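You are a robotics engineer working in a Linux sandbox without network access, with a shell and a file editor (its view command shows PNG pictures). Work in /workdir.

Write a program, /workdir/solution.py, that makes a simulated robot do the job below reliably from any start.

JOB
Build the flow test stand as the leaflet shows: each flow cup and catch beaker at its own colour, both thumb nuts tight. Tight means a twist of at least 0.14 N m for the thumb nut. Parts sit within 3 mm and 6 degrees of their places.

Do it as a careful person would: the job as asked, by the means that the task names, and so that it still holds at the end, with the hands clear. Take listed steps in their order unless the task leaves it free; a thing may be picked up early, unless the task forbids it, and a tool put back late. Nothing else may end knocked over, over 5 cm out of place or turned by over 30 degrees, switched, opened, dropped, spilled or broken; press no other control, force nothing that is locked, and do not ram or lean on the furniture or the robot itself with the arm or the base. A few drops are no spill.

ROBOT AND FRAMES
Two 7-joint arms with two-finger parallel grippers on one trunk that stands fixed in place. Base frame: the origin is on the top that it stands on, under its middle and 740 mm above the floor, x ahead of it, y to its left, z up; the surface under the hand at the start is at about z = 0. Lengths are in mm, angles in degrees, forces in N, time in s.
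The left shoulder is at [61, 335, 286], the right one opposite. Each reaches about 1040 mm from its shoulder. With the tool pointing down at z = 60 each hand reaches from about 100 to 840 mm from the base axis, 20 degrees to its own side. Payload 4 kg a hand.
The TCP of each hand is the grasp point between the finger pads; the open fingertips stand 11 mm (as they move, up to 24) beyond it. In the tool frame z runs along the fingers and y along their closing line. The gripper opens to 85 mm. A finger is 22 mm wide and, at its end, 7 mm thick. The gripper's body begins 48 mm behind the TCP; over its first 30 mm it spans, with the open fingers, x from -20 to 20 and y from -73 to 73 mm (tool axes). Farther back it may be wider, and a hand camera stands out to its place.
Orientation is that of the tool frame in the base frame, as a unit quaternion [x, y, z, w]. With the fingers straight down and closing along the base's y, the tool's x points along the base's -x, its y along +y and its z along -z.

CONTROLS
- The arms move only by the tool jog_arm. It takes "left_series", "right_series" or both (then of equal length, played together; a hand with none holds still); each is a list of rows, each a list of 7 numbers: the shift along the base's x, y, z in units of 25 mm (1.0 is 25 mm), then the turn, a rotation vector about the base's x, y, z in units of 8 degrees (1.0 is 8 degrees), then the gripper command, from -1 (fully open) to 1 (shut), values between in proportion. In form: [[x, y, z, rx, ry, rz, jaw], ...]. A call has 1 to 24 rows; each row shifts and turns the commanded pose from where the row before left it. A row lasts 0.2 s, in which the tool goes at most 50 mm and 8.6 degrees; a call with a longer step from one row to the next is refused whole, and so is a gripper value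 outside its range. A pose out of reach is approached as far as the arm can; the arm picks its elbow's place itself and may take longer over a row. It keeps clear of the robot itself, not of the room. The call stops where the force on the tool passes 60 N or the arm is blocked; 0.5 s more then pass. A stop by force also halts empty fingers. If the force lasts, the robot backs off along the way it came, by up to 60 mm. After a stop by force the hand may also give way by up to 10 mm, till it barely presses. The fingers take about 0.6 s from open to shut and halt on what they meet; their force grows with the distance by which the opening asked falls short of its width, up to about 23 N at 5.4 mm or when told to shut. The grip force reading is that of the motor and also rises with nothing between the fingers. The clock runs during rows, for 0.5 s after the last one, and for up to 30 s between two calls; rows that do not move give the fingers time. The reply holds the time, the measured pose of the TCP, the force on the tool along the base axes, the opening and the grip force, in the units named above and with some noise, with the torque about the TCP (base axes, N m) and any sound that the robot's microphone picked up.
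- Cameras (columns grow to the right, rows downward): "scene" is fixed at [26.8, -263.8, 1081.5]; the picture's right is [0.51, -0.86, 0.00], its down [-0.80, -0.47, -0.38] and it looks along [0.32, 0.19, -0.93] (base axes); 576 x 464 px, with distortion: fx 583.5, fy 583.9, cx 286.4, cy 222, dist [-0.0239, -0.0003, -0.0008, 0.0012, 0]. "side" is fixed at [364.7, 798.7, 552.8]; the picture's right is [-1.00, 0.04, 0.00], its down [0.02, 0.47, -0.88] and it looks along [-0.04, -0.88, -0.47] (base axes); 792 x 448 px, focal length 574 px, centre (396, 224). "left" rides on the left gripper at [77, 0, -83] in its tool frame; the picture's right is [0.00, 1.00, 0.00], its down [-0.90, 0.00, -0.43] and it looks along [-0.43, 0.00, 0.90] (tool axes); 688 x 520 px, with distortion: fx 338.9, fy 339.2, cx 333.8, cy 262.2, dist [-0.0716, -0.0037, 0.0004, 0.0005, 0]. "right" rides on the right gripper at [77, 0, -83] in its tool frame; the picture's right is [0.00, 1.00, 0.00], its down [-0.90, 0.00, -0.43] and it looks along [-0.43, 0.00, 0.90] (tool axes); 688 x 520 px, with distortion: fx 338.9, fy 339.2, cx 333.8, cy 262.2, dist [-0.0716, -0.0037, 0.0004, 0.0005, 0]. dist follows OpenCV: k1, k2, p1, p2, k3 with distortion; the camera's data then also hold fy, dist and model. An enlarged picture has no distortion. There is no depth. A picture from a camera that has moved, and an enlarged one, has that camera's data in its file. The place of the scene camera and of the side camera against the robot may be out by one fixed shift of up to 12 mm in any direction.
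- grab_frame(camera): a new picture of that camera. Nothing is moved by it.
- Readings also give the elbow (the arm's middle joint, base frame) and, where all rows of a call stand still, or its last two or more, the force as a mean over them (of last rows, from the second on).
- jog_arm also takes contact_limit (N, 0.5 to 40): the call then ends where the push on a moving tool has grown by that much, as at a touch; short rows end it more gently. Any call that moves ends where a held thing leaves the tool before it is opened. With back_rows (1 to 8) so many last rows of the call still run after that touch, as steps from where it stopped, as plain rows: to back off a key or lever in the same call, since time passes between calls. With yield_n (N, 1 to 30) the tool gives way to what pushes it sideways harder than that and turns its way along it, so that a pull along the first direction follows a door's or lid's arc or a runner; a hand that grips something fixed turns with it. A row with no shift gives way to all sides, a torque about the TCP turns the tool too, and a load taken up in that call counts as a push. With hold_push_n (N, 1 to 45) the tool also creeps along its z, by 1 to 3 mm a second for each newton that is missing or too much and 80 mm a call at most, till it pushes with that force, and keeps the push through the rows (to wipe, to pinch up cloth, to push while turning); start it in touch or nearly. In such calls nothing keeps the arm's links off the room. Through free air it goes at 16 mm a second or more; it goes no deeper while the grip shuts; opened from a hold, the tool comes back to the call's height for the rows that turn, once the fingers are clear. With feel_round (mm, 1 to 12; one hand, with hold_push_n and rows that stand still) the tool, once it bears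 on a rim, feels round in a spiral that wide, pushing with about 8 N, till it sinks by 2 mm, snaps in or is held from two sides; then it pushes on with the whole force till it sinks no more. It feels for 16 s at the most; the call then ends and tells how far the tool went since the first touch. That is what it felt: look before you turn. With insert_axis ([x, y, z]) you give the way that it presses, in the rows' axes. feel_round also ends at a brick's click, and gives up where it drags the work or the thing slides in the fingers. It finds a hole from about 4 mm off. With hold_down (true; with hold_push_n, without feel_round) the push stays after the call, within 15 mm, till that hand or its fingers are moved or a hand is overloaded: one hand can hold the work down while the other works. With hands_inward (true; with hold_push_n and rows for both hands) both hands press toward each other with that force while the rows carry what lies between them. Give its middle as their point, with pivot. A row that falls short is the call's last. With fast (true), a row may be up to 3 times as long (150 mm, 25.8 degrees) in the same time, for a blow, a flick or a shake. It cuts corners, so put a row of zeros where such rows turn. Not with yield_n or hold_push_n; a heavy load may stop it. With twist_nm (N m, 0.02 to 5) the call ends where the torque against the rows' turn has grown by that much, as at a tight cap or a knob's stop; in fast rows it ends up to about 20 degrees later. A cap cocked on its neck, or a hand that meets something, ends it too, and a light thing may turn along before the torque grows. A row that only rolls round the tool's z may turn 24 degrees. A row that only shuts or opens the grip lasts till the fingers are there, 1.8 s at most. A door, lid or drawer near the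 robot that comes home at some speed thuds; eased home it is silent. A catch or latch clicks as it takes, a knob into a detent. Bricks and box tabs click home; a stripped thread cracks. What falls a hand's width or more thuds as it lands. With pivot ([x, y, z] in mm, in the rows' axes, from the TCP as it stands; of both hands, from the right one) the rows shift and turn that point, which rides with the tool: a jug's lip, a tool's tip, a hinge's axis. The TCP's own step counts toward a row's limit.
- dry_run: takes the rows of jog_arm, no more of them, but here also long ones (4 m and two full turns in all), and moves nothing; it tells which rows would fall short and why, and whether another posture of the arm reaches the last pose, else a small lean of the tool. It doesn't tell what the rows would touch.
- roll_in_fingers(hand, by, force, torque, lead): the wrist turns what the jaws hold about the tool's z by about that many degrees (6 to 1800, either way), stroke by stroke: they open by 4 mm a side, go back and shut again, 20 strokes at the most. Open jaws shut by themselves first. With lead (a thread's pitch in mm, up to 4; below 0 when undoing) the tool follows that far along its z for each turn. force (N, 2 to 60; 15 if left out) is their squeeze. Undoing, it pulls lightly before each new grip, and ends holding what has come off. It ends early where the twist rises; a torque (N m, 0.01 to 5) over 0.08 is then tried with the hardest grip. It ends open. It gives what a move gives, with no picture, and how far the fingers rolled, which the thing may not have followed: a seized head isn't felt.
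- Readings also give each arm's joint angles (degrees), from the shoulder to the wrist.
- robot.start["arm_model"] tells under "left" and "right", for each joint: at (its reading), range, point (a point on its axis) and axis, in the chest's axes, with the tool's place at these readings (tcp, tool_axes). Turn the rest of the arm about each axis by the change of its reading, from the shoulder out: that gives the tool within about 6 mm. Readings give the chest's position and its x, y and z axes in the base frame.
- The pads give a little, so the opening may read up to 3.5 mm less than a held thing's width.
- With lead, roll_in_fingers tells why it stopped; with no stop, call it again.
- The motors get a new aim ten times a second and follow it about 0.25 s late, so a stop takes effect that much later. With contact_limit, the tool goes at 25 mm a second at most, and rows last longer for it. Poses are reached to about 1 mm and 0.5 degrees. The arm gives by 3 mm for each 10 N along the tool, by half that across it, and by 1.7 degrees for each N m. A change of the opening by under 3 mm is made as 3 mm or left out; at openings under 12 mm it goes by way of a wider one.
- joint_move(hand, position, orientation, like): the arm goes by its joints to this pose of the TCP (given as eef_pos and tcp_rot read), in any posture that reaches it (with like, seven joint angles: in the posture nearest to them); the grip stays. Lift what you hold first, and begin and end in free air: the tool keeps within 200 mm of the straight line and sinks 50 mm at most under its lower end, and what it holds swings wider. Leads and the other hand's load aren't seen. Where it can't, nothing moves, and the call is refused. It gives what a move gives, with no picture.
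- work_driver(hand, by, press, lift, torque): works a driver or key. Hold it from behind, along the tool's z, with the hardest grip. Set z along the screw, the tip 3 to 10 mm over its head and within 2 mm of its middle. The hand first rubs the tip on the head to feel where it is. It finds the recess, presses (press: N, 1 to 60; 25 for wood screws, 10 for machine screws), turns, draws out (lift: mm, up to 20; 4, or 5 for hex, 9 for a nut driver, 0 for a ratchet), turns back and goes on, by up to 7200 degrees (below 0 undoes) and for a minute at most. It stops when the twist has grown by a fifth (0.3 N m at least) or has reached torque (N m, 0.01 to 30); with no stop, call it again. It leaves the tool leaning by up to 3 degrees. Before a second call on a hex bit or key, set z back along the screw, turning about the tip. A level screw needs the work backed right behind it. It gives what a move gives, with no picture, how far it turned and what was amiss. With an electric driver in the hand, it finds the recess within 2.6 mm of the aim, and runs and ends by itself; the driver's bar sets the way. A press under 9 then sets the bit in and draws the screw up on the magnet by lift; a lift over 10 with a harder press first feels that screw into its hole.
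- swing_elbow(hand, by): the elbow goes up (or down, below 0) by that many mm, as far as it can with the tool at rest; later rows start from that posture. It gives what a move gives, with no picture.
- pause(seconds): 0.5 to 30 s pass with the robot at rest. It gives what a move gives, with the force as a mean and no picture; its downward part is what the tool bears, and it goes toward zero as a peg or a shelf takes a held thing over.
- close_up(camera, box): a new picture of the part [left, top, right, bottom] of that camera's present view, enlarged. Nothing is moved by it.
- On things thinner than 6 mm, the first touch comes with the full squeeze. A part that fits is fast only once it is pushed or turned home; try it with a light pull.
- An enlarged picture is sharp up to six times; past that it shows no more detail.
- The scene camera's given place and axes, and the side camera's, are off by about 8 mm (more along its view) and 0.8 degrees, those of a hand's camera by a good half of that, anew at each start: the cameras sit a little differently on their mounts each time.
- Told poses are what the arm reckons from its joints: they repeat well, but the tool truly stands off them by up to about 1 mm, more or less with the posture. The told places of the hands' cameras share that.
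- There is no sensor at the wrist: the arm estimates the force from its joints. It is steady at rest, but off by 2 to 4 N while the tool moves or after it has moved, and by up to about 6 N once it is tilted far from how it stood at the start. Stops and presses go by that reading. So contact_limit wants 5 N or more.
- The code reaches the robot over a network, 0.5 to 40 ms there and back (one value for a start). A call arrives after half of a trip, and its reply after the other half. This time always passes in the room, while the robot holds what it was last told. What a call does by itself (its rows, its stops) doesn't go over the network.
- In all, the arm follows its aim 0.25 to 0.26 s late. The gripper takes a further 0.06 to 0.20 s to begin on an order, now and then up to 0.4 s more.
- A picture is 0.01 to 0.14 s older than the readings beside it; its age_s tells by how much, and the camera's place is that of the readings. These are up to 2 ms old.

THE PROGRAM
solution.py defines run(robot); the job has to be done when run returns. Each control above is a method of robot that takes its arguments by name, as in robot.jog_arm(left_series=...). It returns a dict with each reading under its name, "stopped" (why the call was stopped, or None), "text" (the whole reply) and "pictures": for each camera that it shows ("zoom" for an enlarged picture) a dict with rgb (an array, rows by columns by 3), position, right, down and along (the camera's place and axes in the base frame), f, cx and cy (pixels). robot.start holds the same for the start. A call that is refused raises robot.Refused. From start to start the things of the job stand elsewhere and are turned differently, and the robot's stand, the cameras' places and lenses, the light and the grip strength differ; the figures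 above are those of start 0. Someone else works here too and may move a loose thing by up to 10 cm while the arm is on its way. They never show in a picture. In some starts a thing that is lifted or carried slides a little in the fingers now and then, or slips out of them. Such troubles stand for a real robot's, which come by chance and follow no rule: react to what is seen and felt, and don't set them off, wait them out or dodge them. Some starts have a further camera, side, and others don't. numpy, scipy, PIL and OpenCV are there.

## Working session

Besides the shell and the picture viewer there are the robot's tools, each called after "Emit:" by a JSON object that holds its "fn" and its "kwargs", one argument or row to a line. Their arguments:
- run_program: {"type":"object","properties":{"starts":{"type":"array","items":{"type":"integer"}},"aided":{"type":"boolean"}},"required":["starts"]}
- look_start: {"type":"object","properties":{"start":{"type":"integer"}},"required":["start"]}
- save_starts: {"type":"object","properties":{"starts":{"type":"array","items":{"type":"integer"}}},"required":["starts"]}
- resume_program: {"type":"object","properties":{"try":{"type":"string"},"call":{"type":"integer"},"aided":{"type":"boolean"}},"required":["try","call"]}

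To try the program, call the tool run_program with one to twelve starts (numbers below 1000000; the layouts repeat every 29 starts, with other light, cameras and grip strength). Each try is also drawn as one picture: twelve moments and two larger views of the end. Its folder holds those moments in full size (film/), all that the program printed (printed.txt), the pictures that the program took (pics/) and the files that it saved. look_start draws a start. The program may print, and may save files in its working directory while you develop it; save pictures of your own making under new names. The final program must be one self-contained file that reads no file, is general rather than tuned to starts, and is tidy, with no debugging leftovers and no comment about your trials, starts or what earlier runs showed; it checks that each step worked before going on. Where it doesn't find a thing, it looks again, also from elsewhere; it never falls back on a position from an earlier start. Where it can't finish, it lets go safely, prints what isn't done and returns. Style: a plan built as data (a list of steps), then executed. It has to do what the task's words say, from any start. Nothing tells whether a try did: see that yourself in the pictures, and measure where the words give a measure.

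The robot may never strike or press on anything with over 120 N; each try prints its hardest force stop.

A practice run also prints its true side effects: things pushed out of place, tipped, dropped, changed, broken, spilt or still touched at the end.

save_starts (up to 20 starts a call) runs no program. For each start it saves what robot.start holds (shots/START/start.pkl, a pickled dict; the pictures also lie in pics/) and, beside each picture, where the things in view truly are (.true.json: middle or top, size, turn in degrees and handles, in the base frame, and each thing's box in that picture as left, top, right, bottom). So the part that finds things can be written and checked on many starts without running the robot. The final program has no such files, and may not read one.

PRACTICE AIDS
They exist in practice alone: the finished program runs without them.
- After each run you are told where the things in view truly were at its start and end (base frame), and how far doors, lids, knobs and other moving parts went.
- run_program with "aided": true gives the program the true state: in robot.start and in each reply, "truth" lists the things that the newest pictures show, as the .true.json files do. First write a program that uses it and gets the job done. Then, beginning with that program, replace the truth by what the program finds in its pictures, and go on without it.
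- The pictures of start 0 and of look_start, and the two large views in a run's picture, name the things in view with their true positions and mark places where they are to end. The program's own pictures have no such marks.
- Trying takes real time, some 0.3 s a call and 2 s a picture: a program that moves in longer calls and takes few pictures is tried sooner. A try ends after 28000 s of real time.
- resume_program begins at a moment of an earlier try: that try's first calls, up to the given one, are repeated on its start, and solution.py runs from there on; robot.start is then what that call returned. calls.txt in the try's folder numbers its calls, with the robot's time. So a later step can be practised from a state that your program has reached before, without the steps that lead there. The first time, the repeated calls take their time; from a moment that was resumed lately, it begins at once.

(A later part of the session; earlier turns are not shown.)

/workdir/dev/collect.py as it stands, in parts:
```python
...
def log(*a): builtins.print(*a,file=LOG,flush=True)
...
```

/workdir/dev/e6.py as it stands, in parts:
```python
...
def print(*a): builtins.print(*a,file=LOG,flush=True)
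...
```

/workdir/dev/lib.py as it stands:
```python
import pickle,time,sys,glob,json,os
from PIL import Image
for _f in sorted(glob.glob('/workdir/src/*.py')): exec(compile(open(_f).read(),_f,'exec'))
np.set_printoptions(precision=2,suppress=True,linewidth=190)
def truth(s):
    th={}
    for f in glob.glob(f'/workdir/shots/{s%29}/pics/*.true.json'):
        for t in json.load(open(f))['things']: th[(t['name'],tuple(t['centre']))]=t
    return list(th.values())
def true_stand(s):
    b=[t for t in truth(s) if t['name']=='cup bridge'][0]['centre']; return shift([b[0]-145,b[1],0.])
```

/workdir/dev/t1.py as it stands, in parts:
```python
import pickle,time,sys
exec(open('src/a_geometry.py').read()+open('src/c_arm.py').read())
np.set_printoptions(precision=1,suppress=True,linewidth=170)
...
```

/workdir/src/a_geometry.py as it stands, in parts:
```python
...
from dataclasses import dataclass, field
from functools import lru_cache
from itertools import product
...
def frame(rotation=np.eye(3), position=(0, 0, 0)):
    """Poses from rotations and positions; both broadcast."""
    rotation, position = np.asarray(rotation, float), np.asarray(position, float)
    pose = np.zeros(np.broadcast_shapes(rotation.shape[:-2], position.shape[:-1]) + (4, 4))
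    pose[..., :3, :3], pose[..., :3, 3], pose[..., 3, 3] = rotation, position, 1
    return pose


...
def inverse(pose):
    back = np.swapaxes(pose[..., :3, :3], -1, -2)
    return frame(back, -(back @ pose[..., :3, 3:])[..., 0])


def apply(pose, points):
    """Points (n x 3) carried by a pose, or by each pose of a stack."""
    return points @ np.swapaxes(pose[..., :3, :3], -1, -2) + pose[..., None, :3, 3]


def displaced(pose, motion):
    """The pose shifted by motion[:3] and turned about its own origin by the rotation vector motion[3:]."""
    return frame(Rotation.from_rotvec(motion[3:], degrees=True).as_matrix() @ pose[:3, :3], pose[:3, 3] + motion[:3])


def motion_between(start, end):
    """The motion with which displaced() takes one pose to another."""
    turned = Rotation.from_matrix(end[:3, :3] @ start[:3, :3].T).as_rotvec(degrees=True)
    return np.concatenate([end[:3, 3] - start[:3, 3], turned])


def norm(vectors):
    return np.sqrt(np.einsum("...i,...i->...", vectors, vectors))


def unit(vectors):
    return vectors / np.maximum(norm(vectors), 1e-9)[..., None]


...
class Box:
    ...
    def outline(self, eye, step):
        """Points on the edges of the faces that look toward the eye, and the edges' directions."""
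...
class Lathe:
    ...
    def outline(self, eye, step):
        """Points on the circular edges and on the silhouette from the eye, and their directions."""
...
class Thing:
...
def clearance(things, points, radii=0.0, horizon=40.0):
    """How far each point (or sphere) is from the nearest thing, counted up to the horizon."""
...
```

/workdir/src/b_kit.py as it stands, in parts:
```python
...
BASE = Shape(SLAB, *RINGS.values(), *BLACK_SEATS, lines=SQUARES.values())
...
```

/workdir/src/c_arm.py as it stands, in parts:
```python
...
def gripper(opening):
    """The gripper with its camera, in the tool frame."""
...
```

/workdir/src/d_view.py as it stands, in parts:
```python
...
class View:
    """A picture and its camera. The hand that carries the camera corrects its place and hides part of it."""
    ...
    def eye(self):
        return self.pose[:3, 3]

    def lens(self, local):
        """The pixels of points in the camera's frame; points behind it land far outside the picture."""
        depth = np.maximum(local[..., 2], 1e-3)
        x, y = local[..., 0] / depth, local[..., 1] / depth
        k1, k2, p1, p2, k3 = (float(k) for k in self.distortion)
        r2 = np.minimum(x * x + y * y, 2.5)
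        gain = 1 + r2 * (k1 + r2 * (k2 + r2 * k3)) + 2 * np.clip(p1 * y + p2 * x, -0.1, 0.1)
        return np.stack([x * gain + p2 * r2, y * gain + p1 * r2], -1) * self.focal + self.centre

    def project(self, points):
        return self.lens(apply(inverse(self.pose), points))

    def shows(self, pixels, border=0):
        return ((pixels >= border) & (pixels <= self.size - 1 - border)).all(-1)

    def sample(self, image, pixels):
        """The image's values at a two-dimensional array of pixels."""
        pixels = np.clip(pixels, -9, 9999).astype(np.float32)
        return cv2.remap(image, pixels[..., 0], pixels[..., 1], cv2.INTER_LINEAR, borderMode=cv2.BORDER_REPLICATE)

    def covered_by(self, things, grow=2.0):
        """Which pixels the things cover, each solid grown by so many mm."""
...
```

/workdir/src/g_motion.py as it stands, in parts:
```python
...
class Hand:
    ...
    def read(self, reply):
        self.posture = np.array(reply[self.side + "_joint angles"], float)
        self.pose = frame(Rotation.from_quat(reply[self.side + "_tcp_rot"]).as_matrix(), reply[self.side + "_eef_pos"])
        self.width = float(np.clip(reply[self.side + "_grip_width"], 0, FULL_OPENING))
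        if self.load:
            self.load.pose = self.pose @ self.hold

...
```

Emit:
{"fn": "run_program", "kwargs": {
  "starts": [0,1,2,3,4,9,11,16,18,19]
}}

```text
start 0: the program ran to its end; ended at 150 s after 68 calls; force stops 0; side effects: none; picture: runs/013_start0/film.png
truly, at the start (base frame, mm): stand leg middle [380.0, -376.0, 66.0], turned -100.0 degrees; stand leg middle [620.0, -396.0, 8.0], turned 87.0 degrees; cup bridge middle [493.0, -90.0, 23.0], turned -90.0 degrees; catch beaker middle [411.0, -325.0, 30.0], turned -90.0 degrees; flow cup middle [335.0, 145.0, 39.0], turned -90.0 degrees; cup plunger middle [270.0, 115.0, 49.0], turned 27.0 degrees; catch beaker middle [217.0, -256.0, 30.0], turned -114.0 degrees; flow cup middle [487.0, 145.0, 39.0], turned -90.0 degrees; cup plunger middle [196.0, 49.0, 37.0], turned -102.0 degrees; catch beaker middle [511.0, -316.0, 30.0], turned -78.0 degrees; flow cup middle [168.0, 110.0, 22.0], turned 123.0 degrees; cup plunger middle [540.0, 222.0, 22.0], turned 112.0 degrees; catch beaker middle [335.0, -325.0, 30.0], turned -90.0 degrees; flow cup middle [411.0, 145.0, 39.0], turned -90.0 degrees; cup plunger middle [396.0, 277.0, 24.0], turned 112.0 degrees; ruled plate middle [373.0, -480.0, 44.0], turned 0.0 degrees
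truly, at the end (base frame, mm): stand leg middle [380.0, -376.0, 66.0], turned -100.0 degrees; stand leg middle [620.0, -396.0, 8.0], turned 87.0 degrees; cup bridge middle [493.0, -90.0, 23.0], turned -90.0 degrees; catch beaker middle [411.0, -325.0, 30.0], turned -90.0 degrees; flow cup middle [335.0, 145.0, 39.0], turned -90.0 degrees; cup plunger middle [270.0, 115.0, 49.0], turned 27.0 degrees; catch beaker middle [217.0, -256.0, 30.0], turned -114.0 degrees; flow cup middle [487.0, 145.0, 39.0], turned -90.0 degrees; cup plunger middle [196.0, 49.0, 37.0], turned -102.0 degrees; catch beaker middle [511.0, -316.0, 30.0], turned -78.0 degrees; flow cup middle [168.0, 110.0, 22.0], turned 123.0 degrees; cup plunger middle [540.0, 222.0, 22.0], turned 112.0 degrees; catch beaker middle [335.0, -325.0, 30.0], turned -90.0 degrees; flow cup middle [411.0, 145.0, 39.0], turned -90.0 degrees; cup plunger middle [396.0, 277.0, 24.0], turned 112.0 degrees; ruled plate middle [373.0, -480.0, 44.0], turned 0.0 degrees

start 1: the program ran to its end; ended at 148 s after 69 calls; force stops 0; side effects: none; picture: runs/013_start1/film.png
truly, at the start (base frame, mm): stand leg middle [407.0, -479.0, 66.0], turned 146.0 degrees; stand leg middle [435.0, -317.0, 66.0], turned -86.0 degrees; cup bridge middle [443.0, -40.0, 23.0], turned -90.0 degrees; catch beaker middle [361.0, -275.0, 30.0], turned -90.0 degrees; flow cup middle [237.0, 312.0, 30.0], turned 11.0 degrees; cup plunger middle [122.0, 267.0, 37.0], turned 15.0 degrees; catch beaker middle [189.0, -285.0, 30.0], turned -57.0 degrees; flow cup middle [393.0, 299.0, 37.0], turned 28.0 degrees; cup plunger middle [284.0, 391.0, 24.0], turned 95.0 degrees; catch beaker middle [437.0, -275.0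, 30.0], turned -90.0 degrees; flow cup middle [133.0, 177.0, 22.0], turned -12.0 degrees; cup plunger middle [439.0, 389.0, 24.0], turned 108.0 degrees; catch beaker middle [285.0, -275.0, 30.0], turned -90.0 degrees; flow cup middle [361.0, 195.0, 39.0], turned -90.0 degrees; cup plunger middle [357.0, 408.0, 37.0], turned -60.0 degrees; ruled plate middle [323.0, -430.0, 44.0], turned 0.0 degrees
truly, at the end (base frame, mm): stand leg middle [407.0, -479.0, 66.0], turned 146.0 degrees; stand leg middle [435.0, -317.0, 66.0], turned -86.0 degrees; cup bridge middle [443.0, -40.0, 23.0], turned -90.0 degrees; catch beaker middle [361.0, -275.0, 30.0], turned -90.0 degrees; flow cup middle [237.0, 312.0, 30.0], turned 11.0 degrees; cup plunger middle [122.0, 267.0, 37.0], turned 15.0 degrees; catch beaker middle [189.0, -285.0, 30.0], turned -57.0 degrees; flow cup middle [393.0, 299.0, 37.0], turned 28.0 degrees; cup plunger middle [284.0, 391.0, 24.0], turned 95.0 degrees; catch beaker middle [437.0, -275.0, 30.0], turned -90.0 degrees; flow cup middle [133.0, 177.0, 22.0], turned -12.0 degrees; cup plunger middle [439.0, 389.0, 24.0], turned 108.0 degrees; catch beaker middle [285.0, -275.0, 30.0], turned -90.0 degrees; flow cup middle [361.0, 195.0, 39.0], turned -90.0 degrees; cup plunger middle [357.0, 408.0, 37.0], turned -60.0 degrees; ruled plate middle [323.0, -430.0, 44.0], turned 0.0 degrees

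start 2: the program ran to its end; ended at 148 s after 68 calls; force stops 0; side effects: none; picture: runs/013_start2/film.png
truly, at the start (base frame, mm): stand leg middle [358.0, -387.0, 66.0], turned -96.0 degrees; stand leg middle [474.0, -409.0, 66.0], turned 80.0 degrees; cup bridge middle [443.0, -40.0, 23.0], turned -90.0 degrees; catch beaker middle [376.0, -294.0, 30.0], turned 88.0 degrees; flow cup middle [247.0, 228.0, 37.0], turned 102.0 degrees; cup plunger middle [131.0, 164.0, 37.0], turned -65.0 degrees; catch beaker middle [175.0, -291.0, 30.0], turned -47.0 degrees; flow cup middle [408.0, 240.0, 31.0], turned -180.0 degrees; cup plunger middle [225.0, 289.0, 47.0], turned -98.0 degrees; catch beaker middle [437.0, -275.0, 30.0], turned -90.0 degrees; flow cup middle [139.0, 264.0, 28.0], turned 65.0 degrees; cup plunger middle [455.0, 311.0, 24.0], turned -105.0 degrees; catch beaker middle [248.0, -277.0, 30.0], turned 162.0 degrees; flow cup middle [361.0, 195.0, 39.0], turned -90.0 degrees; cup plunger middle [312.0, 374.0, 24.0], turned -64.0 degrees; ruled plate middle [323.0, -430.0, 44.0], turned 0.0 degrees
truly, at the end (base frame, mm): stand leg middle [358.0, -387.0, 66.0], turned -96.0 degrees; stand leg middle [474.0, -409.0, 66.0], turned 80.0 degrees; cup bridge middle [443.0, -40.0, 23.0], turned -90.0 degrees; catch beaker middle [376.0, -294.0, 30.0], turned 88.0 degrees; flow cup middle [247.0, 228.0, 37.0], turned 102.0 degrees; cup plunger middle [131.0, 164.0, 37.0], turned -65.0 degrees; catch beaker middle [175.0, -291.0, 30.0], turned -47.0 degrees; flow cup middle [408.0, 240.0, 31.0], turned -180.0 degrees; cup plunger middle [225.0, 289.0, 47.0], turned -98.0 degrees; catch beaker middle [437.0, -275.0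, 30.0], turned -90.0 degrees; flow cup middle [139.0, 264.0, 28.0], turned 65.0 degrees; cup plunger middle [455.0, 311.0, 24.0], turned -105.0 degrees; catch beaker middle [248.0, -277.0, 30.0], turned 162.0 degrees; flow cup middle [361.0, 195.0, 39.0], turned -90.0 degrees; cup plunger middle [312.0, 374.0, 24.0], turned -64.0 degrees; ruled plate middle [323.0, -430.0, 44.0], turned 0.0 degrees

start 3: the program ran to its end; ended at 149 s after 68 calls; force stops 0; side effects: none; picture: runs/013_start3/film.png
truly, at the start (base frame, mm): stand leg middle [505.0, -348.0, 66.0], turned -54.0 degrees; stand leg middle [548.0, -510.0, 8.0], turned 111.0 degrees; cup bridge middle [493.0, 10.0, 23.0], turned -90.0 degrees; catch beaker middle [386.0, -251.0, 30.0], turned -68.0 degrees; flow cup middle [335.0, 245.0, 39.0], turned -90.0 degrees; cup plunger middle [324.0, 352.0, 24.0], turned -38.0 degrees; catch beaker middle [188.0, -128.0, 26.0], turned 105.0 degrees; flow cup middle [487.0, 245.0, 39.0], turned -90.0 degrees; cup plunger middle [222.0, 204.0, 24.0], turned 46.0 degrees; catch beaker middle [454.0, -213.0, 30.0], turned 114.0 degrees; flow cup middle [173.0, 323.0, 28.0], turned 23.0 degrees; cup plunger middle [408.0, 371.0, 24.0], turned -76.0 degrees; catch beaker middle [319.0, -227.0, 30.0], turned 93.0 degrees; flow cup middle [411.0, 245.0, 39.0], turned -90.0 degrees; cup plunger middle [537.0, 338.0, 24.0], turned -124.0 degrees; ruled plate middle [373.0, -380.0, 44.0], turned 0.0 degrees
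truly, at the end (base frame, mm): stand leg middle [505.0, -348.0, 66.0], turned -54.0 degrees; stand leg middle [548.0, -510.0, 8.0], turned 111.0 degrees; cup bridge middle [493.0, 10.0, 23.0], turned -90.0 degrees; catch beaker middle [386.0, -251.0, 30.0], turned -68.0 degrees; flow cup middle [335.0, 245.0, 39.0], turned -90.0 degrees; cup plunger middle [324.0, 352.0, 24.0], turned -38.0 degrees; catch beaker middle [188.0, -128.0, 26.0], turned 105.0 degrees; flow cup middle [487.0, 245.0, 39.0], turned -90.0 degrees; cup plunger middle [222.0, 204.0, 24.0], turned 46.0 degrees; catch beaker middle [454.0, -213.0, 30.0], turned 114.0 degrees; flow cup middle [173.0, 323.0, 28.0], turned 23.0 degrees; cup plunger middle [408.0, 371.0, 24.0], turned -76.0 degrees; catch beaker middle [319.0, -227.0, 30.0], turned 93.0 degrees; flow cup middle [411.0, 245.0, 39.0], turned -90.0 degrees; cup plunger middle [537.0, 338.0, 24.0], turned -124.0 degrees; ruled plate middle [373.0, -380.0, 44.0], turned 0.0 degrees

start 4: the program ran to its end; ended at 147 s after 68 calls; force stops 0; side effects: none; picture: runs/013_start4/film.png
truly, at the start (base frame, mm): stand leg middle [609.0, -298.0, 11.0], turned -90.0 degrees; stand leg middle [530.0, -446.0, 66.0], turned 2.0 degrees; cup bridge middle [493.0, -90.0, 23.0], turned -90.0 degrees; catch beaker middle [411.0, -325.0, 30.0], turned -90.0 degrees; flow cup middle [335.0, 145.0, 39.0], turned -90.0 degrees; cup plunger middle [133.0, 327.0, 15.0], turned 134.0 degrees; catch beaker middle [204.0, -257.0, 30.0], turned -16.0 degrees; flow cup middle [487.0, 145.0, 39.0], turned -90.0 degrees; cup plunger middle [217.0, 272.0, 24.0], turned 80.0 degrees; catch beaker middle [487.0, -325.0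, 30.0], turned -90.0 degrees; flow cup middle [259.0, 145.0, 39.0], turned -90.0 degrees; cup plunger middle [358.0, 312.0, 24.0], turned -179.0 degrees; catch beaker middle [335.0, -325.0, 30.0], turned -90.0 degrees; flow cup middle [420.0, 190.0, 37.0], turned -174.0 degrees; cup plunger middle [395.0, 263.0, 24.0], turned -21.0 degrees; ruled plate middle [373.0, -480.0, 44.0], turned 0.0 degrees
truly, at the end (base frame, mm): stand leg middle [609.0, -298.0, 11.0], turned -90.0 degrees; stand leg middle [530.0, -446.0, 66.0], turned 2.0 degrees; cup bridge middle [493.0, -90.0, 23.0], turned -90.0 degrees; catch beaker middle [411.0, -325.0, 30.0], turned -90.0 degrees; flow cup middle [335.0, 145.0, 39.0], turned -90.0 degrees; cup plunger middle [133.0, 327.0, 15.0], turned 134.0 degrees; catch beaker middle [204.0, -257.0, 30.0], turned -16.0 degrees; flow cup middle [487.0, 145.0, 39.0], turned -90.0 degrees; cup plunger middle [217.0, 272.0, 24.0], turned 80.0 degrees; catch beaker middle [487.0, -325.0, 30.0], turned -90.0 degrees; flow cup middle [259.0, 145.0, 39.0], turned -90.0 degrees; cup plunger middle [358.0, 312.0, 24.0], turned -179.0 degrees; catch beaker middle [335.0, -325.0, 30.0], turned -90.0 degrees; flow cup middle [420.0, 190.0, 37.0], turned -174.0 degrees; cup plunger middle [395.0, 263.0, 24.0], turned -21.0 degrees; ruled plate middle [373.0, -480.0, 44.0], turned 0.0 degrees

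start 9: the program ran to its end; ended at 156 s after 70 calls; force stops 0; side effects: none; picture: runs/013_start9/film.png
truly, at the start (base frame, mm): stand leg middle [418.0, -455.0, 66.0], turned 81.0 degrees; stand leg middle [373.0, -603.0, 8.0], turned -164.0 degrees; cup bridge middle [443.0, -90.0, 23.0], turned -90.0 degrees; catch beaker middle [367.0, -347.0, 30.0], turned -104.0 degrees; flow cup middle [285.0, 145.0, 39.0], turned -90.0 degrees; cup plunger middle [137.0, 27.0, 37.0], turned 134.0 degrees; catch beaker middle [124.0, -258.0, 18.0], turned -102.0 degrees; flow cup middle [466.0, 186.0, 31.0], turned -71.0 degrees; cup plunger middle [168.0, 311.0, 24.0], turned 172.0 degrees; catch beaker middle [471.0, -342.0, 30.0], turned 149.0 degrees; flow cup middle [125.0, 122.0, 28.0], turned -129.0 degrees; cup plunger middle [445.0, 321.0, 24.0], turned -102.0 degrees; catch beaker middle [245.0, -338.0, 30.0], turned -122.0 degrees; flow cup middle [309.0, 195.0, 31.0], turned -27.0 degrees; cup plunger middle [329.0, 299.0, 24.0], turned 126.0 degrees; ruled plate middle [323.0, -480.0, 44.0], turned 0.0 degrees
truly, at the end (base frame, mm): stand leg middle [418.0, -455.0, 66.0], turned 81.0 degrees; stand leg middle [373.0, -603.0, 8.0], turned -164.0 degrees; cup bridge middle [443.0, -90.0, 23.0], turned -90.0 degrees; catch beaker middle [367.0, -347.0, 30.0], turned -104.0 degrees; flow cup middle [285.0, 145.0, 39.0], turned -90.0 degrees; cup plunger middle [137.0, 27.0, 37.0], turned 134.0 degrees; catch beaker middle [124.0, -258.0, 18.0], turned -102.0 degrees; flow cup middle [466.0, 186.0, 31.0], turned -71.0 degrees; cup plunger middle [168.0, 311.0, 24.0], turned 172.0 degrees; catch beaker middle [471.0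, -342.0, 30.0], turned 149.0 degrees; flow cup middle [125.0, 122.0, 28.0], turned -129.0 degrees; cup plunger middle [445.0, 321.0, 24.0], turned -102.0 degrees; catch beaker middle [245.0, -338.0, 30.0], turned -122.0 degrees; flow cup middle [309.0, 195.0, 31.0], turned -27.0 degrees; cup plunger middle [329.0, 299.0, 24.0], turned 126.0 degrees; ruled plate middle [323.0, -480.0, 44.0], turned 0.0 degrees

start 11: the program ran to its end; ended at 139 s after 66 calls; force stops 0; side effects: none; picture: runs/013_start11/film.png
truly, at the start (base frame, mm): stand leg middle [536.0, -201.0, 66.0], turned 13.0 degrees; stand leg middle [532.0, -258.0, 66.0], turned -128.0 degrees; cup bridge middle [493.0, 60.0, 23.0], turned -90.0 degrees; catch beaker middle [383.0, -185.0, 30.0], turned 96.0 degrees; flow cup middle [335.0, 295.0, 39.0], turned -90.0 degrees; cup plunger middle [301.0, 381.0, 24.0], turned 163.0 degrees; catch beaker middle [240.0, -223.0, 30.0], turned -48.0 degrees; flow cup middle [487.0, 295.0, 39.0], turned -90.0 degrees; cup plunger middle [180.0, 217.0, 37.0], turned -113.0 degrees; catch beaker middle [483.0, -207.0, 30.0], turned -1.0 degrees; flow cup middle [160.0, 305.0, 28.0], turned -120.0 degrees; cup plunger middle [527.0, 366.0, 24.0], turned -156.0 degrees; catch beaker middle [317.0, -175.0, 30.0], turned -13.0 degrees; flow cup middle [411.0, 295.0, 39.0], turned -90.0 degrees; cup plunger middle [342.0, 605.0, 15.0], turned 85.0 degrees; ruled plate middle [373.0, -330.0, 44.0], turned 0.0 degrees
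truly, at the end (base frame, mm): stand leg middle [536.0, -201.0, 66.0], turned 13.0 degrees; stand leg middle [532.0, -258.0, 66.0], turned -128.0 degrees; cup bridge middle [493.0, 60.0, 23.0], turned -90.0 degrees; catch beaker middle [383.0, -185.0, 30.0], turned 96.0 degrees; flow cup middle [335.0, 295.0, 39.0], turned -90.0 degrees; cup plunger middle [301.0, 381.0, 24.0], turned 163.0 degrees; catch beaker middle [240.0, -223.0, 30.0], turned -48.0 degrees; flow cup middle [487.0, 295.0, 39.0], turned -90.0 degrees; cup plunger middle [180.0, 217.0, 37.0], turned -113.0 degrees; catch beaker middle [483.0, -207.0, 30.0], turned -1.0 degrees; flow cup middle [160.0, 305.0, 28.0], turned -120.0 degrees; cup plunger middle [527.0, 366.0, 24.0], turned -156.0 degrees; catch beaker middle [317.0, -175.0, 30.0], turned -13.0 degrees; flow cup middle [411.0, 295.0, 39.0], turned -90.0 degrees; cup plunger middle [342.0, 605.0, 15.0], turned 85.0 degrees; ruled plate middle [373.0, -330.0, 44.0], turned 0.0 degrees

start 16: the program ran to its end; ended at 144 s after 64 calls; force stops 0; side effects: none; picture: runs/013_start16/film.png
truly, at the start (base frame, mm): stand leg middle [617.0, -341.0, 8.0], turned -146.0 degrees; stand leg middle [620.0, -247.0, 20.0], turned -84.0 degrees; cup bridge middle [493.0, 10.0, 23.0], turned -90.0 degrees; catch beaker middle [401.0, -250.0, 30.0], turned -2.0 degrees; flow cup middle [335.0, 245.0, 39.0], turned -90.0 degrees; cup plunger middle [233.0, 372.0, 24.0], turned -23.0 degrees; catch beaker middle [220.0, -272.0, 30.0], turned -139.0 degrees; flow cup middle [487.0, 245.0, 39.0], turned -90.0 degrees; cup plunger middle [260.0, 433.0, 24.0], turned 115.0 degrees; catch beaker middle [487.0,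 -225.0, 30.0], turned -90.0 degrees; flow cup middle [185.0, 265.0, 22.0], turned -112.0 degrees; cup plunger middle [453.0, 336.0, 24.0], turned 80.0 degrees; catch beaker middle [335.0, -225.0, 30.0], turned -90.0 degrees; flow cup middle [411.0, 245.0, 39.0], turned -90.0 degrees; cup plunger middle [543.0, 432.0, 22.0], turned 94.0 degrees; ruled plate middle [373.0, -380.0, 44.0], turned 0.0 degrees
truly, at the end (base frame, mm): stand leg middle [617.0, -341.0, 8.0], turned -146.0 degrees; stand leg middle [620.0, -247.0, 20.0], turned -84.0 degrees; cup bridge middle [493.0, 10.0, 23.0], turned -90.0 degrees; catch beaker middle [401.0, -250.0, 30.0], turned -2.0 degrees; flow cup middle [335.0, 245.0, 39.0], turned -90.0 degrees; cup plunger middle [233.0, 372.0, 24.0], turned -23.0 degrees; catch beaker middle [220.0, -272.0, 30.0], turned -139.0 degrees; flow cup middle [487.0, 245.0, 39.0], turned -90.0 degrees; cup plunger middle [260.0, 433.0, 24.0], turned 115.0 degrees; catch beaker middle [487.0, -225.0, 30.0], turned -90.0 degrees; flow cup middle [185.0, 265.0, 22.0], turned -112.0 degrees; cup plunger middle [453.0, 336.0, 24.0], turned 80.0 degrees; catch beaker middle [335.0, -225.0, 30.0], turned -90.0 degrees; flow cup middle [411.0, 245.0, 39.0], turned -90.0 degrees; cup plunger middle [543.0, 432.0, 22.0], turned 94.0 degrees; ruled plate middle [373.0, -380.0, 44.0], turned 0.0 degrees

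start 18: the program ran to its end; ended at 150 s after 68 calls; force stops 0; side effects: none; picture: runs/013_start18/film.png
truly, at the start (base frame, mm): stand leg middle [359.0, -381.0, 66.0], turned 106.0 degrees; stand leg middle [322.0, -319.0, 66.0], turned 101.0 degrees; cup bridge middle [443.0, -40.0, 23.0], turned -90.0 degrees; catch beaker middle [361.0, -275.0, 30.0], turned -90.0 degrees; flow cup middle [285.0, 195.0, 39.0], turned -90.0 degrees; cup plunger middle [230.0, 254.0, 24.0], turned 11.0 degrees; catch beaker middle [209.0, -275.0, 30.0], turned -90.0 degrees; flow cup middle [437.0, 195.0, 39.0], turned -90.0 degrees; cup plunger middle [115.0, 158.0, 15.0], turned -138.0 degrees; catch beaker middle [437.0, -275.0, 30.0], turned -90.0 degrees; flow cup middle [209.0, 195.0, 39.0], turned -90.0 degrees; cup plunger middle [325.0, 417.0, 15.0], turned -173.0 degrees; catch beaker middle [285.0, -275.0, 30.0], turned -90.0 degrees; flow cup middle [361.0, 195.0, 39.0], turned -90.0 degrees; cup plunger middle [474.0, 312.0, 24.0], turned 148.0 degrees; ruled plate middle [323.0, -430.0, 44.0], turned 0.0 degrees
truly, at the end (base frame, mm): stand leg middle [359.0, -381.0, 66.0], turned 106.0 degrees; stand leg middle [322.0, -319.0, 66.0], turned 101.0 degrees; cup bridge middle [443.0, -40.0, 23.0], turned -90.0 degrees; catch beaker middle [361.0, -275.0, 30.0], turned -90.0 degrees; flow cup middle [285.0, 195.0, 39.0], turned -90.0 degrees; cup plunger middle [230.0, 254.0, 24.0], turned 11.0 degrees; catch beaker middle [209.0, -275.0, 30.0], turned -90.0 degrees; flow cup middle [437.0, 195.0, 39.0], turned -90.0 degrees; cup plunger middle [115.0, 158.0, 15.0], turned -138.0 degrees; catch beaker middle [437.0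, -275.0, 30.0], turned -90.0 degrees; flow cup middle [209.0, 195.0, 39.0], turned -90.0 degrees; cup plunger middle [325.0, 417.0, 15.0], turned -173.0 degrees; catch beaker middle [285.0, -275.0, 30.0], turned -90.0 degrees; flow cup middle [361.0, 195.0, 39.0], turned -90.0 degrees; cup plunger middle [474.0, 312.0, 24.0], turned 148.0 degrees; ruled plate middle [323.0, -430.0, 44.0], turned 0.0 degrees

start 19: the program ran to its end; ended at 139 s after 65 calls; force stops 0; side effects: none; picture: runs/013_start19/film.png
truly, at the start (base frame, mm): stand leg middle [391.0, -425.0, 66.0], turned -91.0 degrees; stand leg middle [452.0, -335.0, 66.0], turned -111.0 degrees; cup bridge middle [493.0, 10.0, 23.0], turned -90.0 degrees; catch beaker middle [384.0, -216.0, 30.0], turned 140.0 degrees; flow cup middle [335.0, 245.0, 39.0], turned -90.0 degrees; cup plunger middle [183.0, 391.0, 37.0], turned -66.0 degrees; catch beaker middle [155.0, -169.0, 18.0], turned -79.0 degrees; flow cup middle [487.0, 245.0, 39.0], turned -90.0 degrees; cup plunger middle [260.0, 213.0, 49.0], turned -162.0 degrees; catch beaker middle [504.0, -244.0, 30.0], turned -1.0 degrees; flow cup middle [149.0, 217.0, 28.0], turned -173.0 degrees; cup plunger middle [385.0, 470.0, 15.0], turned -150.0 degrees; catch beaker middle [295.0, -197.0, 30.0], turned 54.0 degrees; flow cup middle [411.0, 245.0, 39.0], turned -90.0 degrees; cup plunger middle [498.0, 422.0, 24.0], turned 97.0 degrees; ruled plate middle [373.0, -380.0, 44.0], turned 0.0 degrees
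truly, at the end (base frame, mm): stand leg middle [391.0, -425.0, 66.0], turned -91.0 degrees; stand leg middle [452.0, -335.0, 66.0], turned -111.0 degrees; cup bridge middle [493.0, 10.0, 23.0], turned -90.0 degrees; catch beaker middle [384.0, -216.0, 30.0], turned 140.0 degrees; flow cup middle [335.0, 245.0, 39.0], turned -90.0 degrees; cup plunger middle [183.0, 391.0, 37.0], turned -66.0 degrees; catch beaker middle [155.0, -169.0, 18.0], turned -79.0 degrees; flow cup middle [487.0, 245.0, 39.0], turned -90.0 degrees; cup plunger middle [260.0, 213.0, 49.0], turned -162.0 degrees; catch beaker middle [504.0, -244.0, 30.0], turned -1.0 degrees; flow cup middle [149.0, 217.0, 28.0], turned -173.0 degrees; cup plunger middle [385.0, 470.0, 15.0], turned -150.0 degrees; catch beaker middle [295.0, -197.0, 30.0], turned 54.0 degrees; flow cup middle [411.0, 245.0, 39.0], turned -90.0 degrees; cup plunger middle [498.0, 422.0, 24.0], turned 97.0 degrees; ruled plate middle [373.0, -380.0, 44.0], turned 0.0 degrees
```

```bash
cd /workdir; for d in runs/013*; do echo $d $(stat -c %y $d/solution.py | cut -c12-19) $(stat -c %y $d/log.txt | cut -c12-19) $(grep -o 'delb [0-9]*' $d/log.txt | sort -k2 -n | tail -1); done
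```

```text
runs/013_start0 11:13:58 11:15:44 delb 8
runs/013_start1 11:14:09 11:15:55 delb 6
runs/013_start11 11:14:10 11:15:52 delb 7
runs/013_start16 11:13:46 11:15:22 delb 7
runs/013_start18 11:13:56 11:15:42 delb 6
runs/013_start19 11:13:59 11:15:38 delb 9
runs/013_start2 11:13:46 11:15:26 delb 16
runs/013_start3 11:13:58 11:15:42 delb 7
runs/013_start4 11:13:45 11:15:24 delb 8
runs/013_start9 11:13:45 11:15:33 delb 9
```

```bash
cd /workdir
cat >> dev/lib.py <<'E'
class H:
    def __init__(s,side): s.side=side; s.mount=frame()
def unpack(d,hands):
    v=View.__new__(View)
    for k in('rgb','told','focal','centre','distortion','size'): setattr(v,k,d[k])
    v.hand=hands[d['side']]; v.fingers=Thing(gripper(round(d['width'])),d['tool']); return v
def load_survey(s):
    d=pickle.load(open(sorted(glob.glob(f'/workdir/runs/*_start{s}/survey.pkl'))[-1],'rb')); hands={h:H(h) for h in('left','right')}
    return hands,[unpack(v,hands) for v in d['cal']],[unpack(v,hands) for v in d['survey']],d['stand']
def sheet(ims,cols,out='m0.png',scale=1):
    h=max(i.shape[0] for i in ims); w=max(i.shape[1] for i in ims); o=np.zeros((h*((len(ims)+cols-1)//cols),w*cols,3),np.uint8)
    for k,i in enumerate(ims): o[k//cols*h:k//cols*h+i.shape[0],k%cols*w:k%cols*w+i.shape[1]]=i
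    if scale!=1: o=cv2.resize(o,None,fx=scale,fy=scale,interpolation=cv2.INTER_AREA)
    Image.fromarray(o).save('/workdir/'+out)
E
python3 - <<'E'
exec(open('dev/lib.py').read())
h,c,s,T=load_survey(0)
ims=[]
for v in s:
    im=v.rgb.copy(); m=v.covered_by([v.fingers]); cs,_=cv2.findContours(m.astype(np.uint8),0,1); cv2.drawContours(im,cs,-1,(255,0,0),1); ims.append(im)
sheet(ims,4,scale=.7)
E
```

```text
(no output)
```

View /workdir/m0.png

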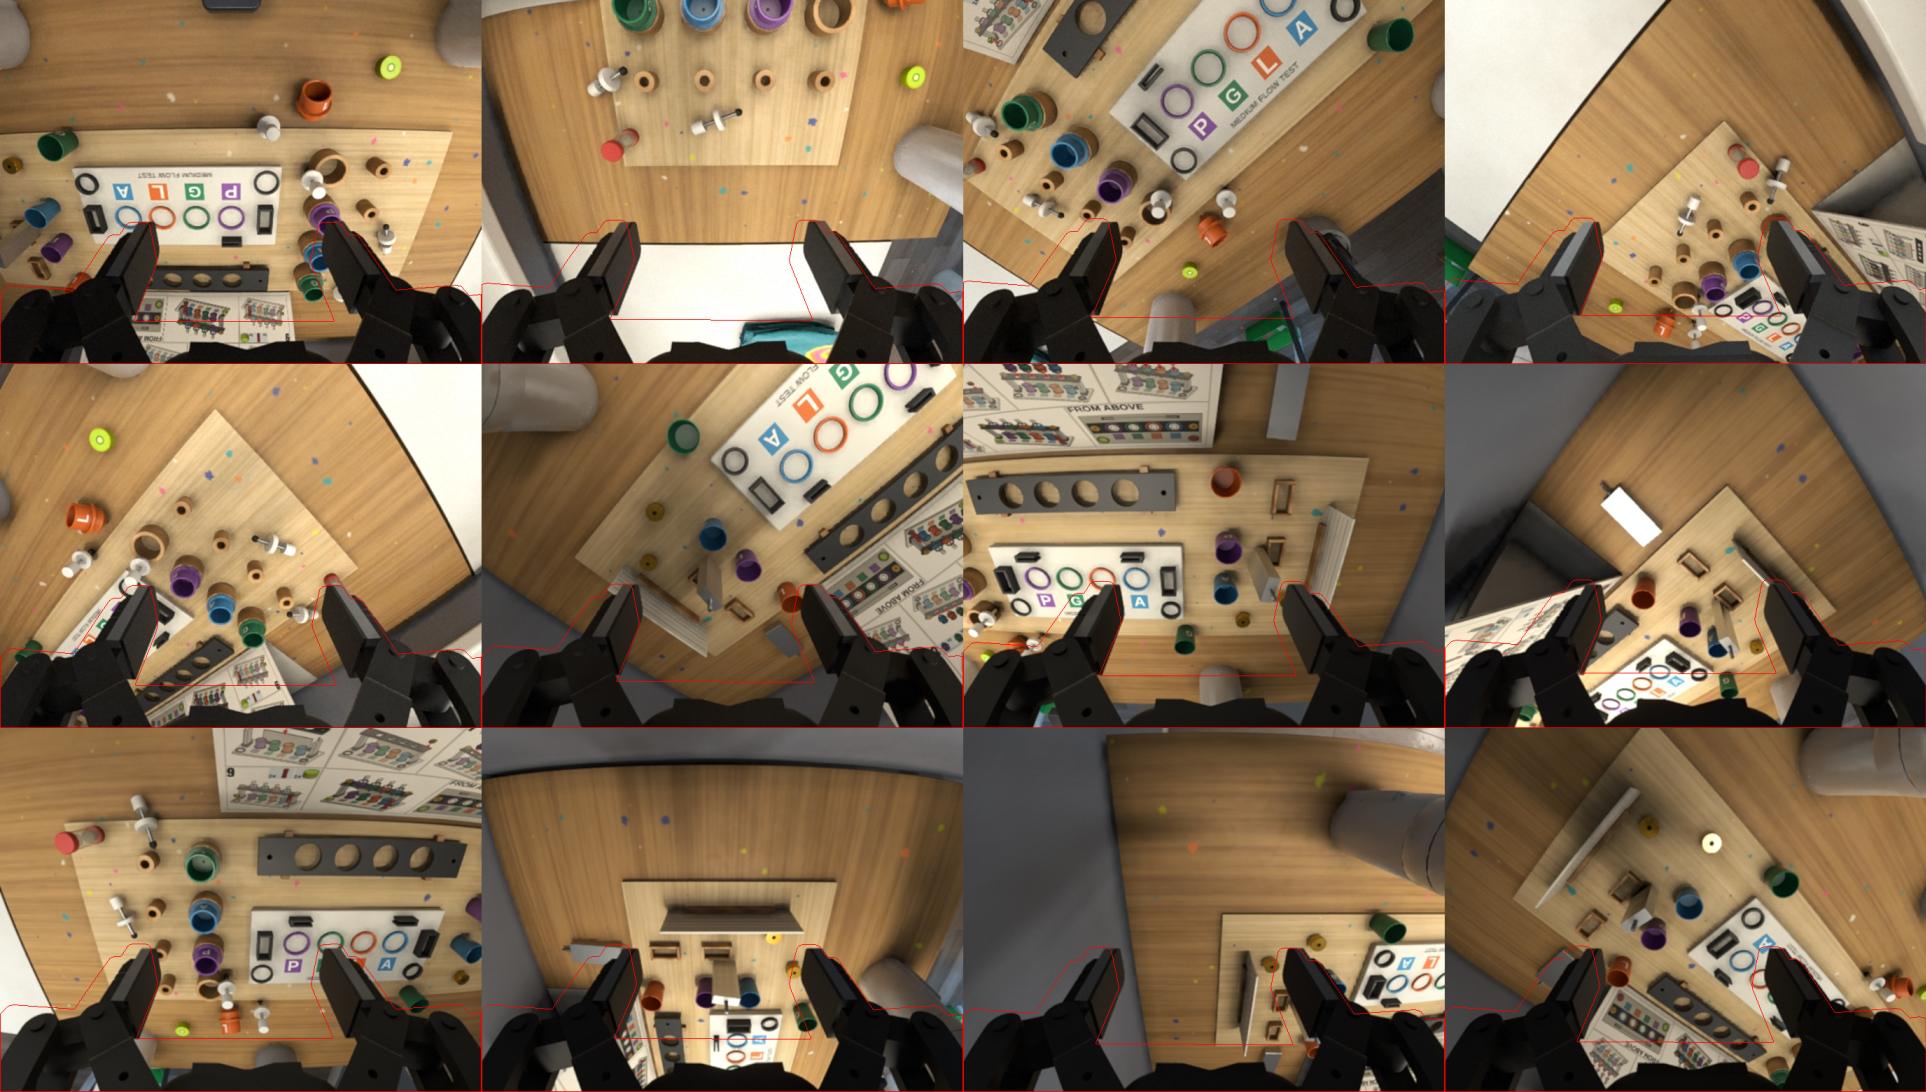

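```bash
cd /workdir && cat > src/e_fit.py <<'E'


# ---------------------------------------------------------------------------------------------
# Fitting a model's edges to pictures
# ---------------------------------------------------------------------------------------------

Fit = namedtuple("Fit", "pose support edges information")
FREE = (30, 30, 30, 20, 20, 20)
RESTING = (20, 20, 1.5, 2, 2, 20)


def visible_edges(thing, view, blockers):
    """The thing's edge points and directions, in its own frame, that the view shows."""
    step = max(norm(thing.shape.bounds.high - thing.shape.bounds.low) / 90, 2.5)
    points, tangents = thing.shape.outline(apply(inverse(thing.pose), view.eye[None])[0], step)
    placed = apply(thing.pose, points)
    pixels = view.project(placed)
    seen = view.shows(pixels, 6)
    seen[seen] = ~view.hidden[tuple(pixels[seen, ::-1].astype(int).T)]
    rays = placed[seen, None] + unit(view.eye - placed[seen])[:, None] * (4 * 1.15 ** np.arange(30) - 1)[:, None]
    ahead = norm(rays - placed[seen, None]) < norm(view.eye - placed[seen, None])
    seen[seen] = ((clearance([b for b in blockers if b is not thing], rays, 0, 3.0) > 0.8) | ~ahead).all(1)
    return points[seen], tangents[seen]


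def find_edges(view, points, tangents, reach):
    """Looks across each edge point for an edge in the picture, within reach (mm).

    Returns how far off it lies (mm), the direction in space that this is measured along, the edge's
    contrast and the size of a pixel there.
    """
    pixels = view.project(points)
    along = unit(view.project(points + 0.3 * tangents) - pixels)
    across = along[:, ::-1] * [1, -1]
    normals = unit(np.cross(tangents, points - view.eye))
    scale = np.sum((view.project(points + normals) - pixels) * across, 1)
    normals, scale = normals * np.sign(scale)[:, None], abs(scale)
    step = np.maximum(reach * scale / 8, 0.7)
    offsets = np.arange(-13, 14) * step[:, None]
    strip = pixels[:, None] + offsets[..., None] * across[:, None]
    slide = (along * np.clip(0.6 * scale, 1, 4)[:, None])[:, None]
    level = np.log(sum(view.sample(view.rgb, strip + side * slide).astype(np.float32) for side in (-1, 0, 1)) + 45)
    slope = norm(level[:, 4:] + 2 * (level[:, 3:-1] - level[:, 1:-3]) - level[:, :-4]) / 4
    before, peak, after = slope[:, :-2], slope[:, 1:-1], slope[:, 2:]
    fraction = np.clip(0.5 * (before - after) / np.minimum(before + after - 2 * peak, -1e-6), -0.5, 0.5)
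    misses = (offsets[:, 3:-3] + fraction * step[:, None]) / scale[:, None]
    nearness = np.exp(-(misses / np.maximum(reach, 1.5 / scale)[:, None]) ** 2)
    merit = np.where((peak >= before) & (peak > after), peak / (peak + 0.25) * nearness, 0)
    best = np.arange(len(points)), merit.argmax(1)
    return misses[best], normals, np.where(merit[best] > 0, peak[best], 0), 1 / scale


def fit(thing, views, blockers=(), doubt=FREE, reaches=(5, 4, 3, 2, 1.3, 0.8), axes=np.eye(3)):
    """The pose near the thing's own at which its edges best meet those in the views.

    doubt says how far off the thing may be in shift and turn along the axes. The support of the result is
    the share of the visible edge points that are found in the pictures.
    """
    basis = np.kron(np.eye(2), axes)
    prior = basis @ np.diag(1 / np.square(doubt)) @ basis.T
    pose, support, count, information = thing.pose, 0.0, 0, np.zeros((6, 6))
    blockers = [blocker for blocker in blockers if blocker is not thing]
    for index, reach in enumerate(reaches):
        if index % 3 == 0:
            outlines = [(view, *visible_edges(Thing(thing.shape, pose), view, blockers)) for view in views]
            outlines = [outline for outline in outlines if len(outline[1]) > 5]
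        if not outlines:
            return Fit(pose, 0.0, 0, np.zeros((6, 6)))
        found = [find_edges(view, apply(pose, points), tangents @ pose[:3, :3].T, reach)
                 for view, points, tangents in outlines]
        misses, normals, contrast, pixel = (np.concatenate(column) for column in zip(*found))
        levers = np.vstack([points for _, points, _ in outlines]) @ pose[:3, :3].T
        effect = np.hstack([normals, np.radians(np.cross(levers, normals))])
        trust = contrast ** 2 / (contrast ** 2 + 0.06 ** 2) / (0.3 + pixel) ** 2
        drift, motion = motion_between(thing.pose, pose), np.zeros(6)
        for _ in range(4):
            left = (misses - effect @ motion) / np.maximum(0.4 * reach, 0.6 * pixel)
            weights = trust / (1 + left ** 2) ** 1.5
            information = effect.T @ (weights[:, None] * effect)
            motion = np.linalg.solve(information + prior, effect.T @ (weights * misses) - prior @ drift)
        pose = displaced(pose, motion)
        left = (misses - effect @ motion) / (0.5 + 0.7 * pixel)
        support, count = np.mean(np.minimum(contrast / 0.1, 1) * np.exp(-left ** 4)), len(misses)
    return Fit(pose, float(support), count, information)


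def calibrate(hand, views, stand):
    """Finds how a hand's camera truly sits, and the stand's pose, from views of the base with the wrist turned."""
    slack = np.diag(np.square([0.15, 0.15, 0.15, 0.02, 0.02, 0.02]))
    for reaches in ((14, 11, 8, 6, 4, 3, 2, 1.3), (4, 3, 2, 1.3, 0.8, 0.8), (1.3, 0.8, 0.8)):
        fits = [fit(Thing(BASE, stand), [view], doubt=(30, 30, 10, 1, 1, 5), reaches=reaches) for view in views]
        seen = [inverse(view.pose) @ result.pose for view, result in zip(views, fits)]
        weights = [np.linalg.cholesky(np.linalg.inv(np.linalg.inv(result.information + 1e-6 * np.eye(6)) + slack)).T
                   for result in fits]

        def poses(unknowns):
            return displaced(frame(), unknowns[:6]), displaced(stand, np.insert(unknowns[6:], 2, [0, 0, 0]))

        def misses(unknowns):
            mount, base = poses(unknowns)
            return np.concatenate([unknowns[:6] / [10, 10, 10, 1, 1, 1]] + [
                weight @ motion_between(base, view.told @ mount @ sight)
                for view, sight, weight in zip(views, seen, weights)])

        hand.mount, stand = poses(least_squares(misses, np.zeros(9), loss="soft_l1").x)
    return stand, min(result.support for result in fits)
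E
python3 - <<'E'
s=open('src/d_view.py').read()
s=s.replace('''    def lens(self, local):''','''    @cached_property
    def hidden(self):
        """Which pixels the hand's own fingers cover."""
        return self.covered_by([self.fingers] if self.hand else [], 1.0)

    def lens(self, local):''')
open('src/d_view.py','w').write(s)
s=open('src/a_geometry.py').read()
s=s.replace("from functools import lru_cache","from functools import cached_property, lru_cache")
open('src/a_geometry.py','w').write(s)
E
cat >> dev/lib.py <<'E'
def overlay(v,things,blockers=(),im=None,col=(255,0,0),scale=1,dense=False):
    im=(v.rgb if im is None else im).copy()
    if im.shape[1]==v.rgb.shape[1] and scale!=1: im=cv2.resize(im,None,fx=scale,fy=scale,interpolation=cv2.INTER_CUBIC)
    for t in things:
        p,_=visible_edges(t,v,blockers)
        for u in (v.project(apply(t.pose,p))+.5)*scale-.5:
            x,y=np.rint(u).astype(int); im[max(y,0):y+1+(scale>2),max(x,0):x+1+(scale>2)]=col
    return im
def crop(v,things,centre,half,size=360,blockers=(),gamma=.75,col=(255,0,0)):
    u=v.project(np.array([centre]))[0]; r=half*v.focal[0]/((np.array(centre)-v.eye)@v.pose[:3,2]); k=size/2/r
    M=np.array([[k,0,size/2-k*u[0]],[0,k,size/2-k*u[1]]]); im=cv2.warpAffine(v.rgb,M,(size,size),flags=cv2.INTER_CUBIC)
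    im=(255*(im/255.)**gamma).astype(np.uint8)
    for t in things:
        p,_=visible_edges(t,v,blockers)
        for x,y in np.rint(v.project(apply(t.pose,p))*k+M[:,2]).astype(int):
            if 0<=x<size and 0<=y<size: im[y:y+2,x:x+2]=col
    return im
def calibrated(s):
    hands,cal,sur,stand=load_survey(s)
    st=[calibrate(hands[h],[v for v in cal if v.hand.side==h],stand) for h in hands]
    for v in cal+sur: v.__dict__.pop('hidden',None)
    return hands,cal,sur,displaced(st[0][0],motion_between(st[0][0],st[1][0])/2),st
E
python3 - <<'E'
exec(open('dev/lib.py').read())
for s in (0,1,2,3,4,9,11,16,18,19):
    t0=time.time(); hands,cal,sur,stand,st=calibrated(s)
    print(s,round(time.time()-t0,1),*[f"{motion_between(frame(),hands[h].mount)} {motion_between(true_stand(s),x[0])[[0,1,5]]} {x[1]:.2f} |" for h,x in zip(hands,st)])
    print('   ',*[motion_between(x[0],fit(Thing(BASE,x[0]),[v],doubt=(9,9,9,.01,.01,9),reaches=(2,1,1)).pose)[:3] for h,x in zip(hands,st) for v in cal if v.hand.side==h])
sheet([overlay(v,[Thing(BASE,stand)],scale=2)[:700] for v in cal[:2]],1)
E
```

```text
0 2.9 [-3.23  4.6  -4.83  0.38 -0.09  0.28] [-1.76  0.93 -0.01] 0.77 | [-4.76  4.08 -5.32  0.39  0.29  0.15] [-2.23  1.12  0.07] 0.74 |
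    [-0.1   0.09 -0.22] [-0.07 -0.3  -0.1 ] [ 0.08 -0.02  0.34] [-0.12 -0.11  0.04] [-0.05  0.26 -0.36] [ 0.08 -0.    0.06]
1 3.0 [ 4.97  2.67  6.83  0.34 -0.33 -0.03] [-0.34  1.18  0.22] 0.80 | [1.79 4.93 2.61 0.42 0.57 0.25] [ 0.51  1.5  -0.  ] 0.77 |
    [-0.13  0.04  0.41] [-0.02 -0.07  0.04] [0.   0.07 0.37] [-0.02  0.01  0.13] [ 0.    0.15 -0.33] [-0.04 -0.    0.2 ]
2 3.2 [-5.57 -0.49 -8.44 -0.56  1.21  0.47] [-0.75 -4.16 -0.4 ] 0.31 | [-6.46  9.85 -6.67  2.75  1.57  0.65] [ -0.79 -10.1    0.96] 0.31 |
    [ 0.35  0.18 -0.86] [-0.28  1.18 -3.83] [-0.67  0.23 -0.05] [ 1.11 -0.2   0.8 ] [ 1.91 -0.14 -1.13] [-1.2   2.   -0.17]
3 3.1 [ 1.2   2.86  6.65  0.5  -0.97 -0.02] [-0.49 -1.19 -0.46] 0.80 | [-1.01 -0.98 -5.25  0.43  0.25  0.28] [-0.65  0.35 -0.19] 0.75 |
    [-0.11 -0.   -0.24] [-0.04 -0.12  0.37] [0.01 0.03 0.29] [ 0.04 -0.23  0.11] [-0.21  0.18 -0.77] [0.06 0.11 0.37]
4 3.0 [-0.27  3.9  -0.85  0.72 -0.1   0.13] [-1.33  0.21 -0.48] 0.80 | [ 2.07  5.2   0.31  0.34 -0.65 -0.18] [-0.01  1.04 -0.3 ] 0.76 |
    [ 0.   -0.1  -0.07] [0.03 0.06 0.1 ] [-0.19 -0.01  0.85] [-0.04 -0.17 -0.07] [-0.19  0.14 -0.08] [0.05 0.06 0.58]
9 3.0 [  3.54   3.43 -12.66   0.2   -1.64  -0.53] [-17.8  -20.     0.65] 0.29 | [  5.63 -25.44  -7.23  -4.26  -2.17  -0.7 ] [-20.6  -13.94   0.55] 0.25 |
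    [-0.08 -0.34  0.65] [0. 0. 0.] [ 0.3  -0.55 -0.34] [ 0.01 -0.07 -0.31] [-0.29  0.38  0.85] [ 0.08  0.18 -0.11]
11 2.8 [-2.77  4.21  5.58  0.35  0.6  -0.13] [ 1.18 -0.62  0.94] 0.80 | [-5.12 -0.36 -0.86  0.48 -0.2  -0.27] [ 1.64 -0.69  0.01] 0.78 |
    [-0.04  0.05 -0.65] [-0.02  0.04  0.39] [-0.07 -0.01  0.44] [-0.04 -0.01  0.02] [-0.05  0.14 -0.08] [-0.06  0.04  0.73]
16 2.8 [ 1.64  3.68 -0.5  -0.05 -0.52  0.16] [-0.8   1.48 -0.24] 0.81 | [ 0.86 -1.15 -6.39  0.66 -0.17  0.1 ] [0.61 1.89 0.08] 0.83 |
    [-0.02 -0.15 -0.25] [-0.02 -0.01  0.78] [-0.14  0.01  0.24] [ 0.05 -0.05  0.56] [-0.01 -0.15  0.35] [-0.21  0.01  0.21]
18 2.9 [ 2.34 -1.86  3.28  0.02 -0.55  0.04] [-0.82  0.37 -0.43] 0.78 | [ 1.24  3.13 -1.95  0.23 -0.42  0.29] [ 0.67  0.78 -0.8 ] 0.85 |
    [ 0.02 -0.04 -0.34] [-0.08 -0.05  0.71] [-0.11 -0.02  0.49] [ 0.01 -0.06  0.35] [-0.06 -0.03  0.26] [-0.08  0.04  0.35]
19 2.8 [ 1.68  8.62  0.55 -0.2  -0.47 -0.62] [0.73 1.7  0.37] 0.78 | [ -5.1    2.23 -11.26   0.03  -0.14   0.04] [ 1.33  0.14 -0.34] 0.72 |
    [-0.15 -0.07  0.03] [0.08 0.04 0.82] [-0.13  0.14  0.32] [-0.28 -0.06 -0.46] [0. 0. 0.] [ 1.11  0.62 -0.22]
```

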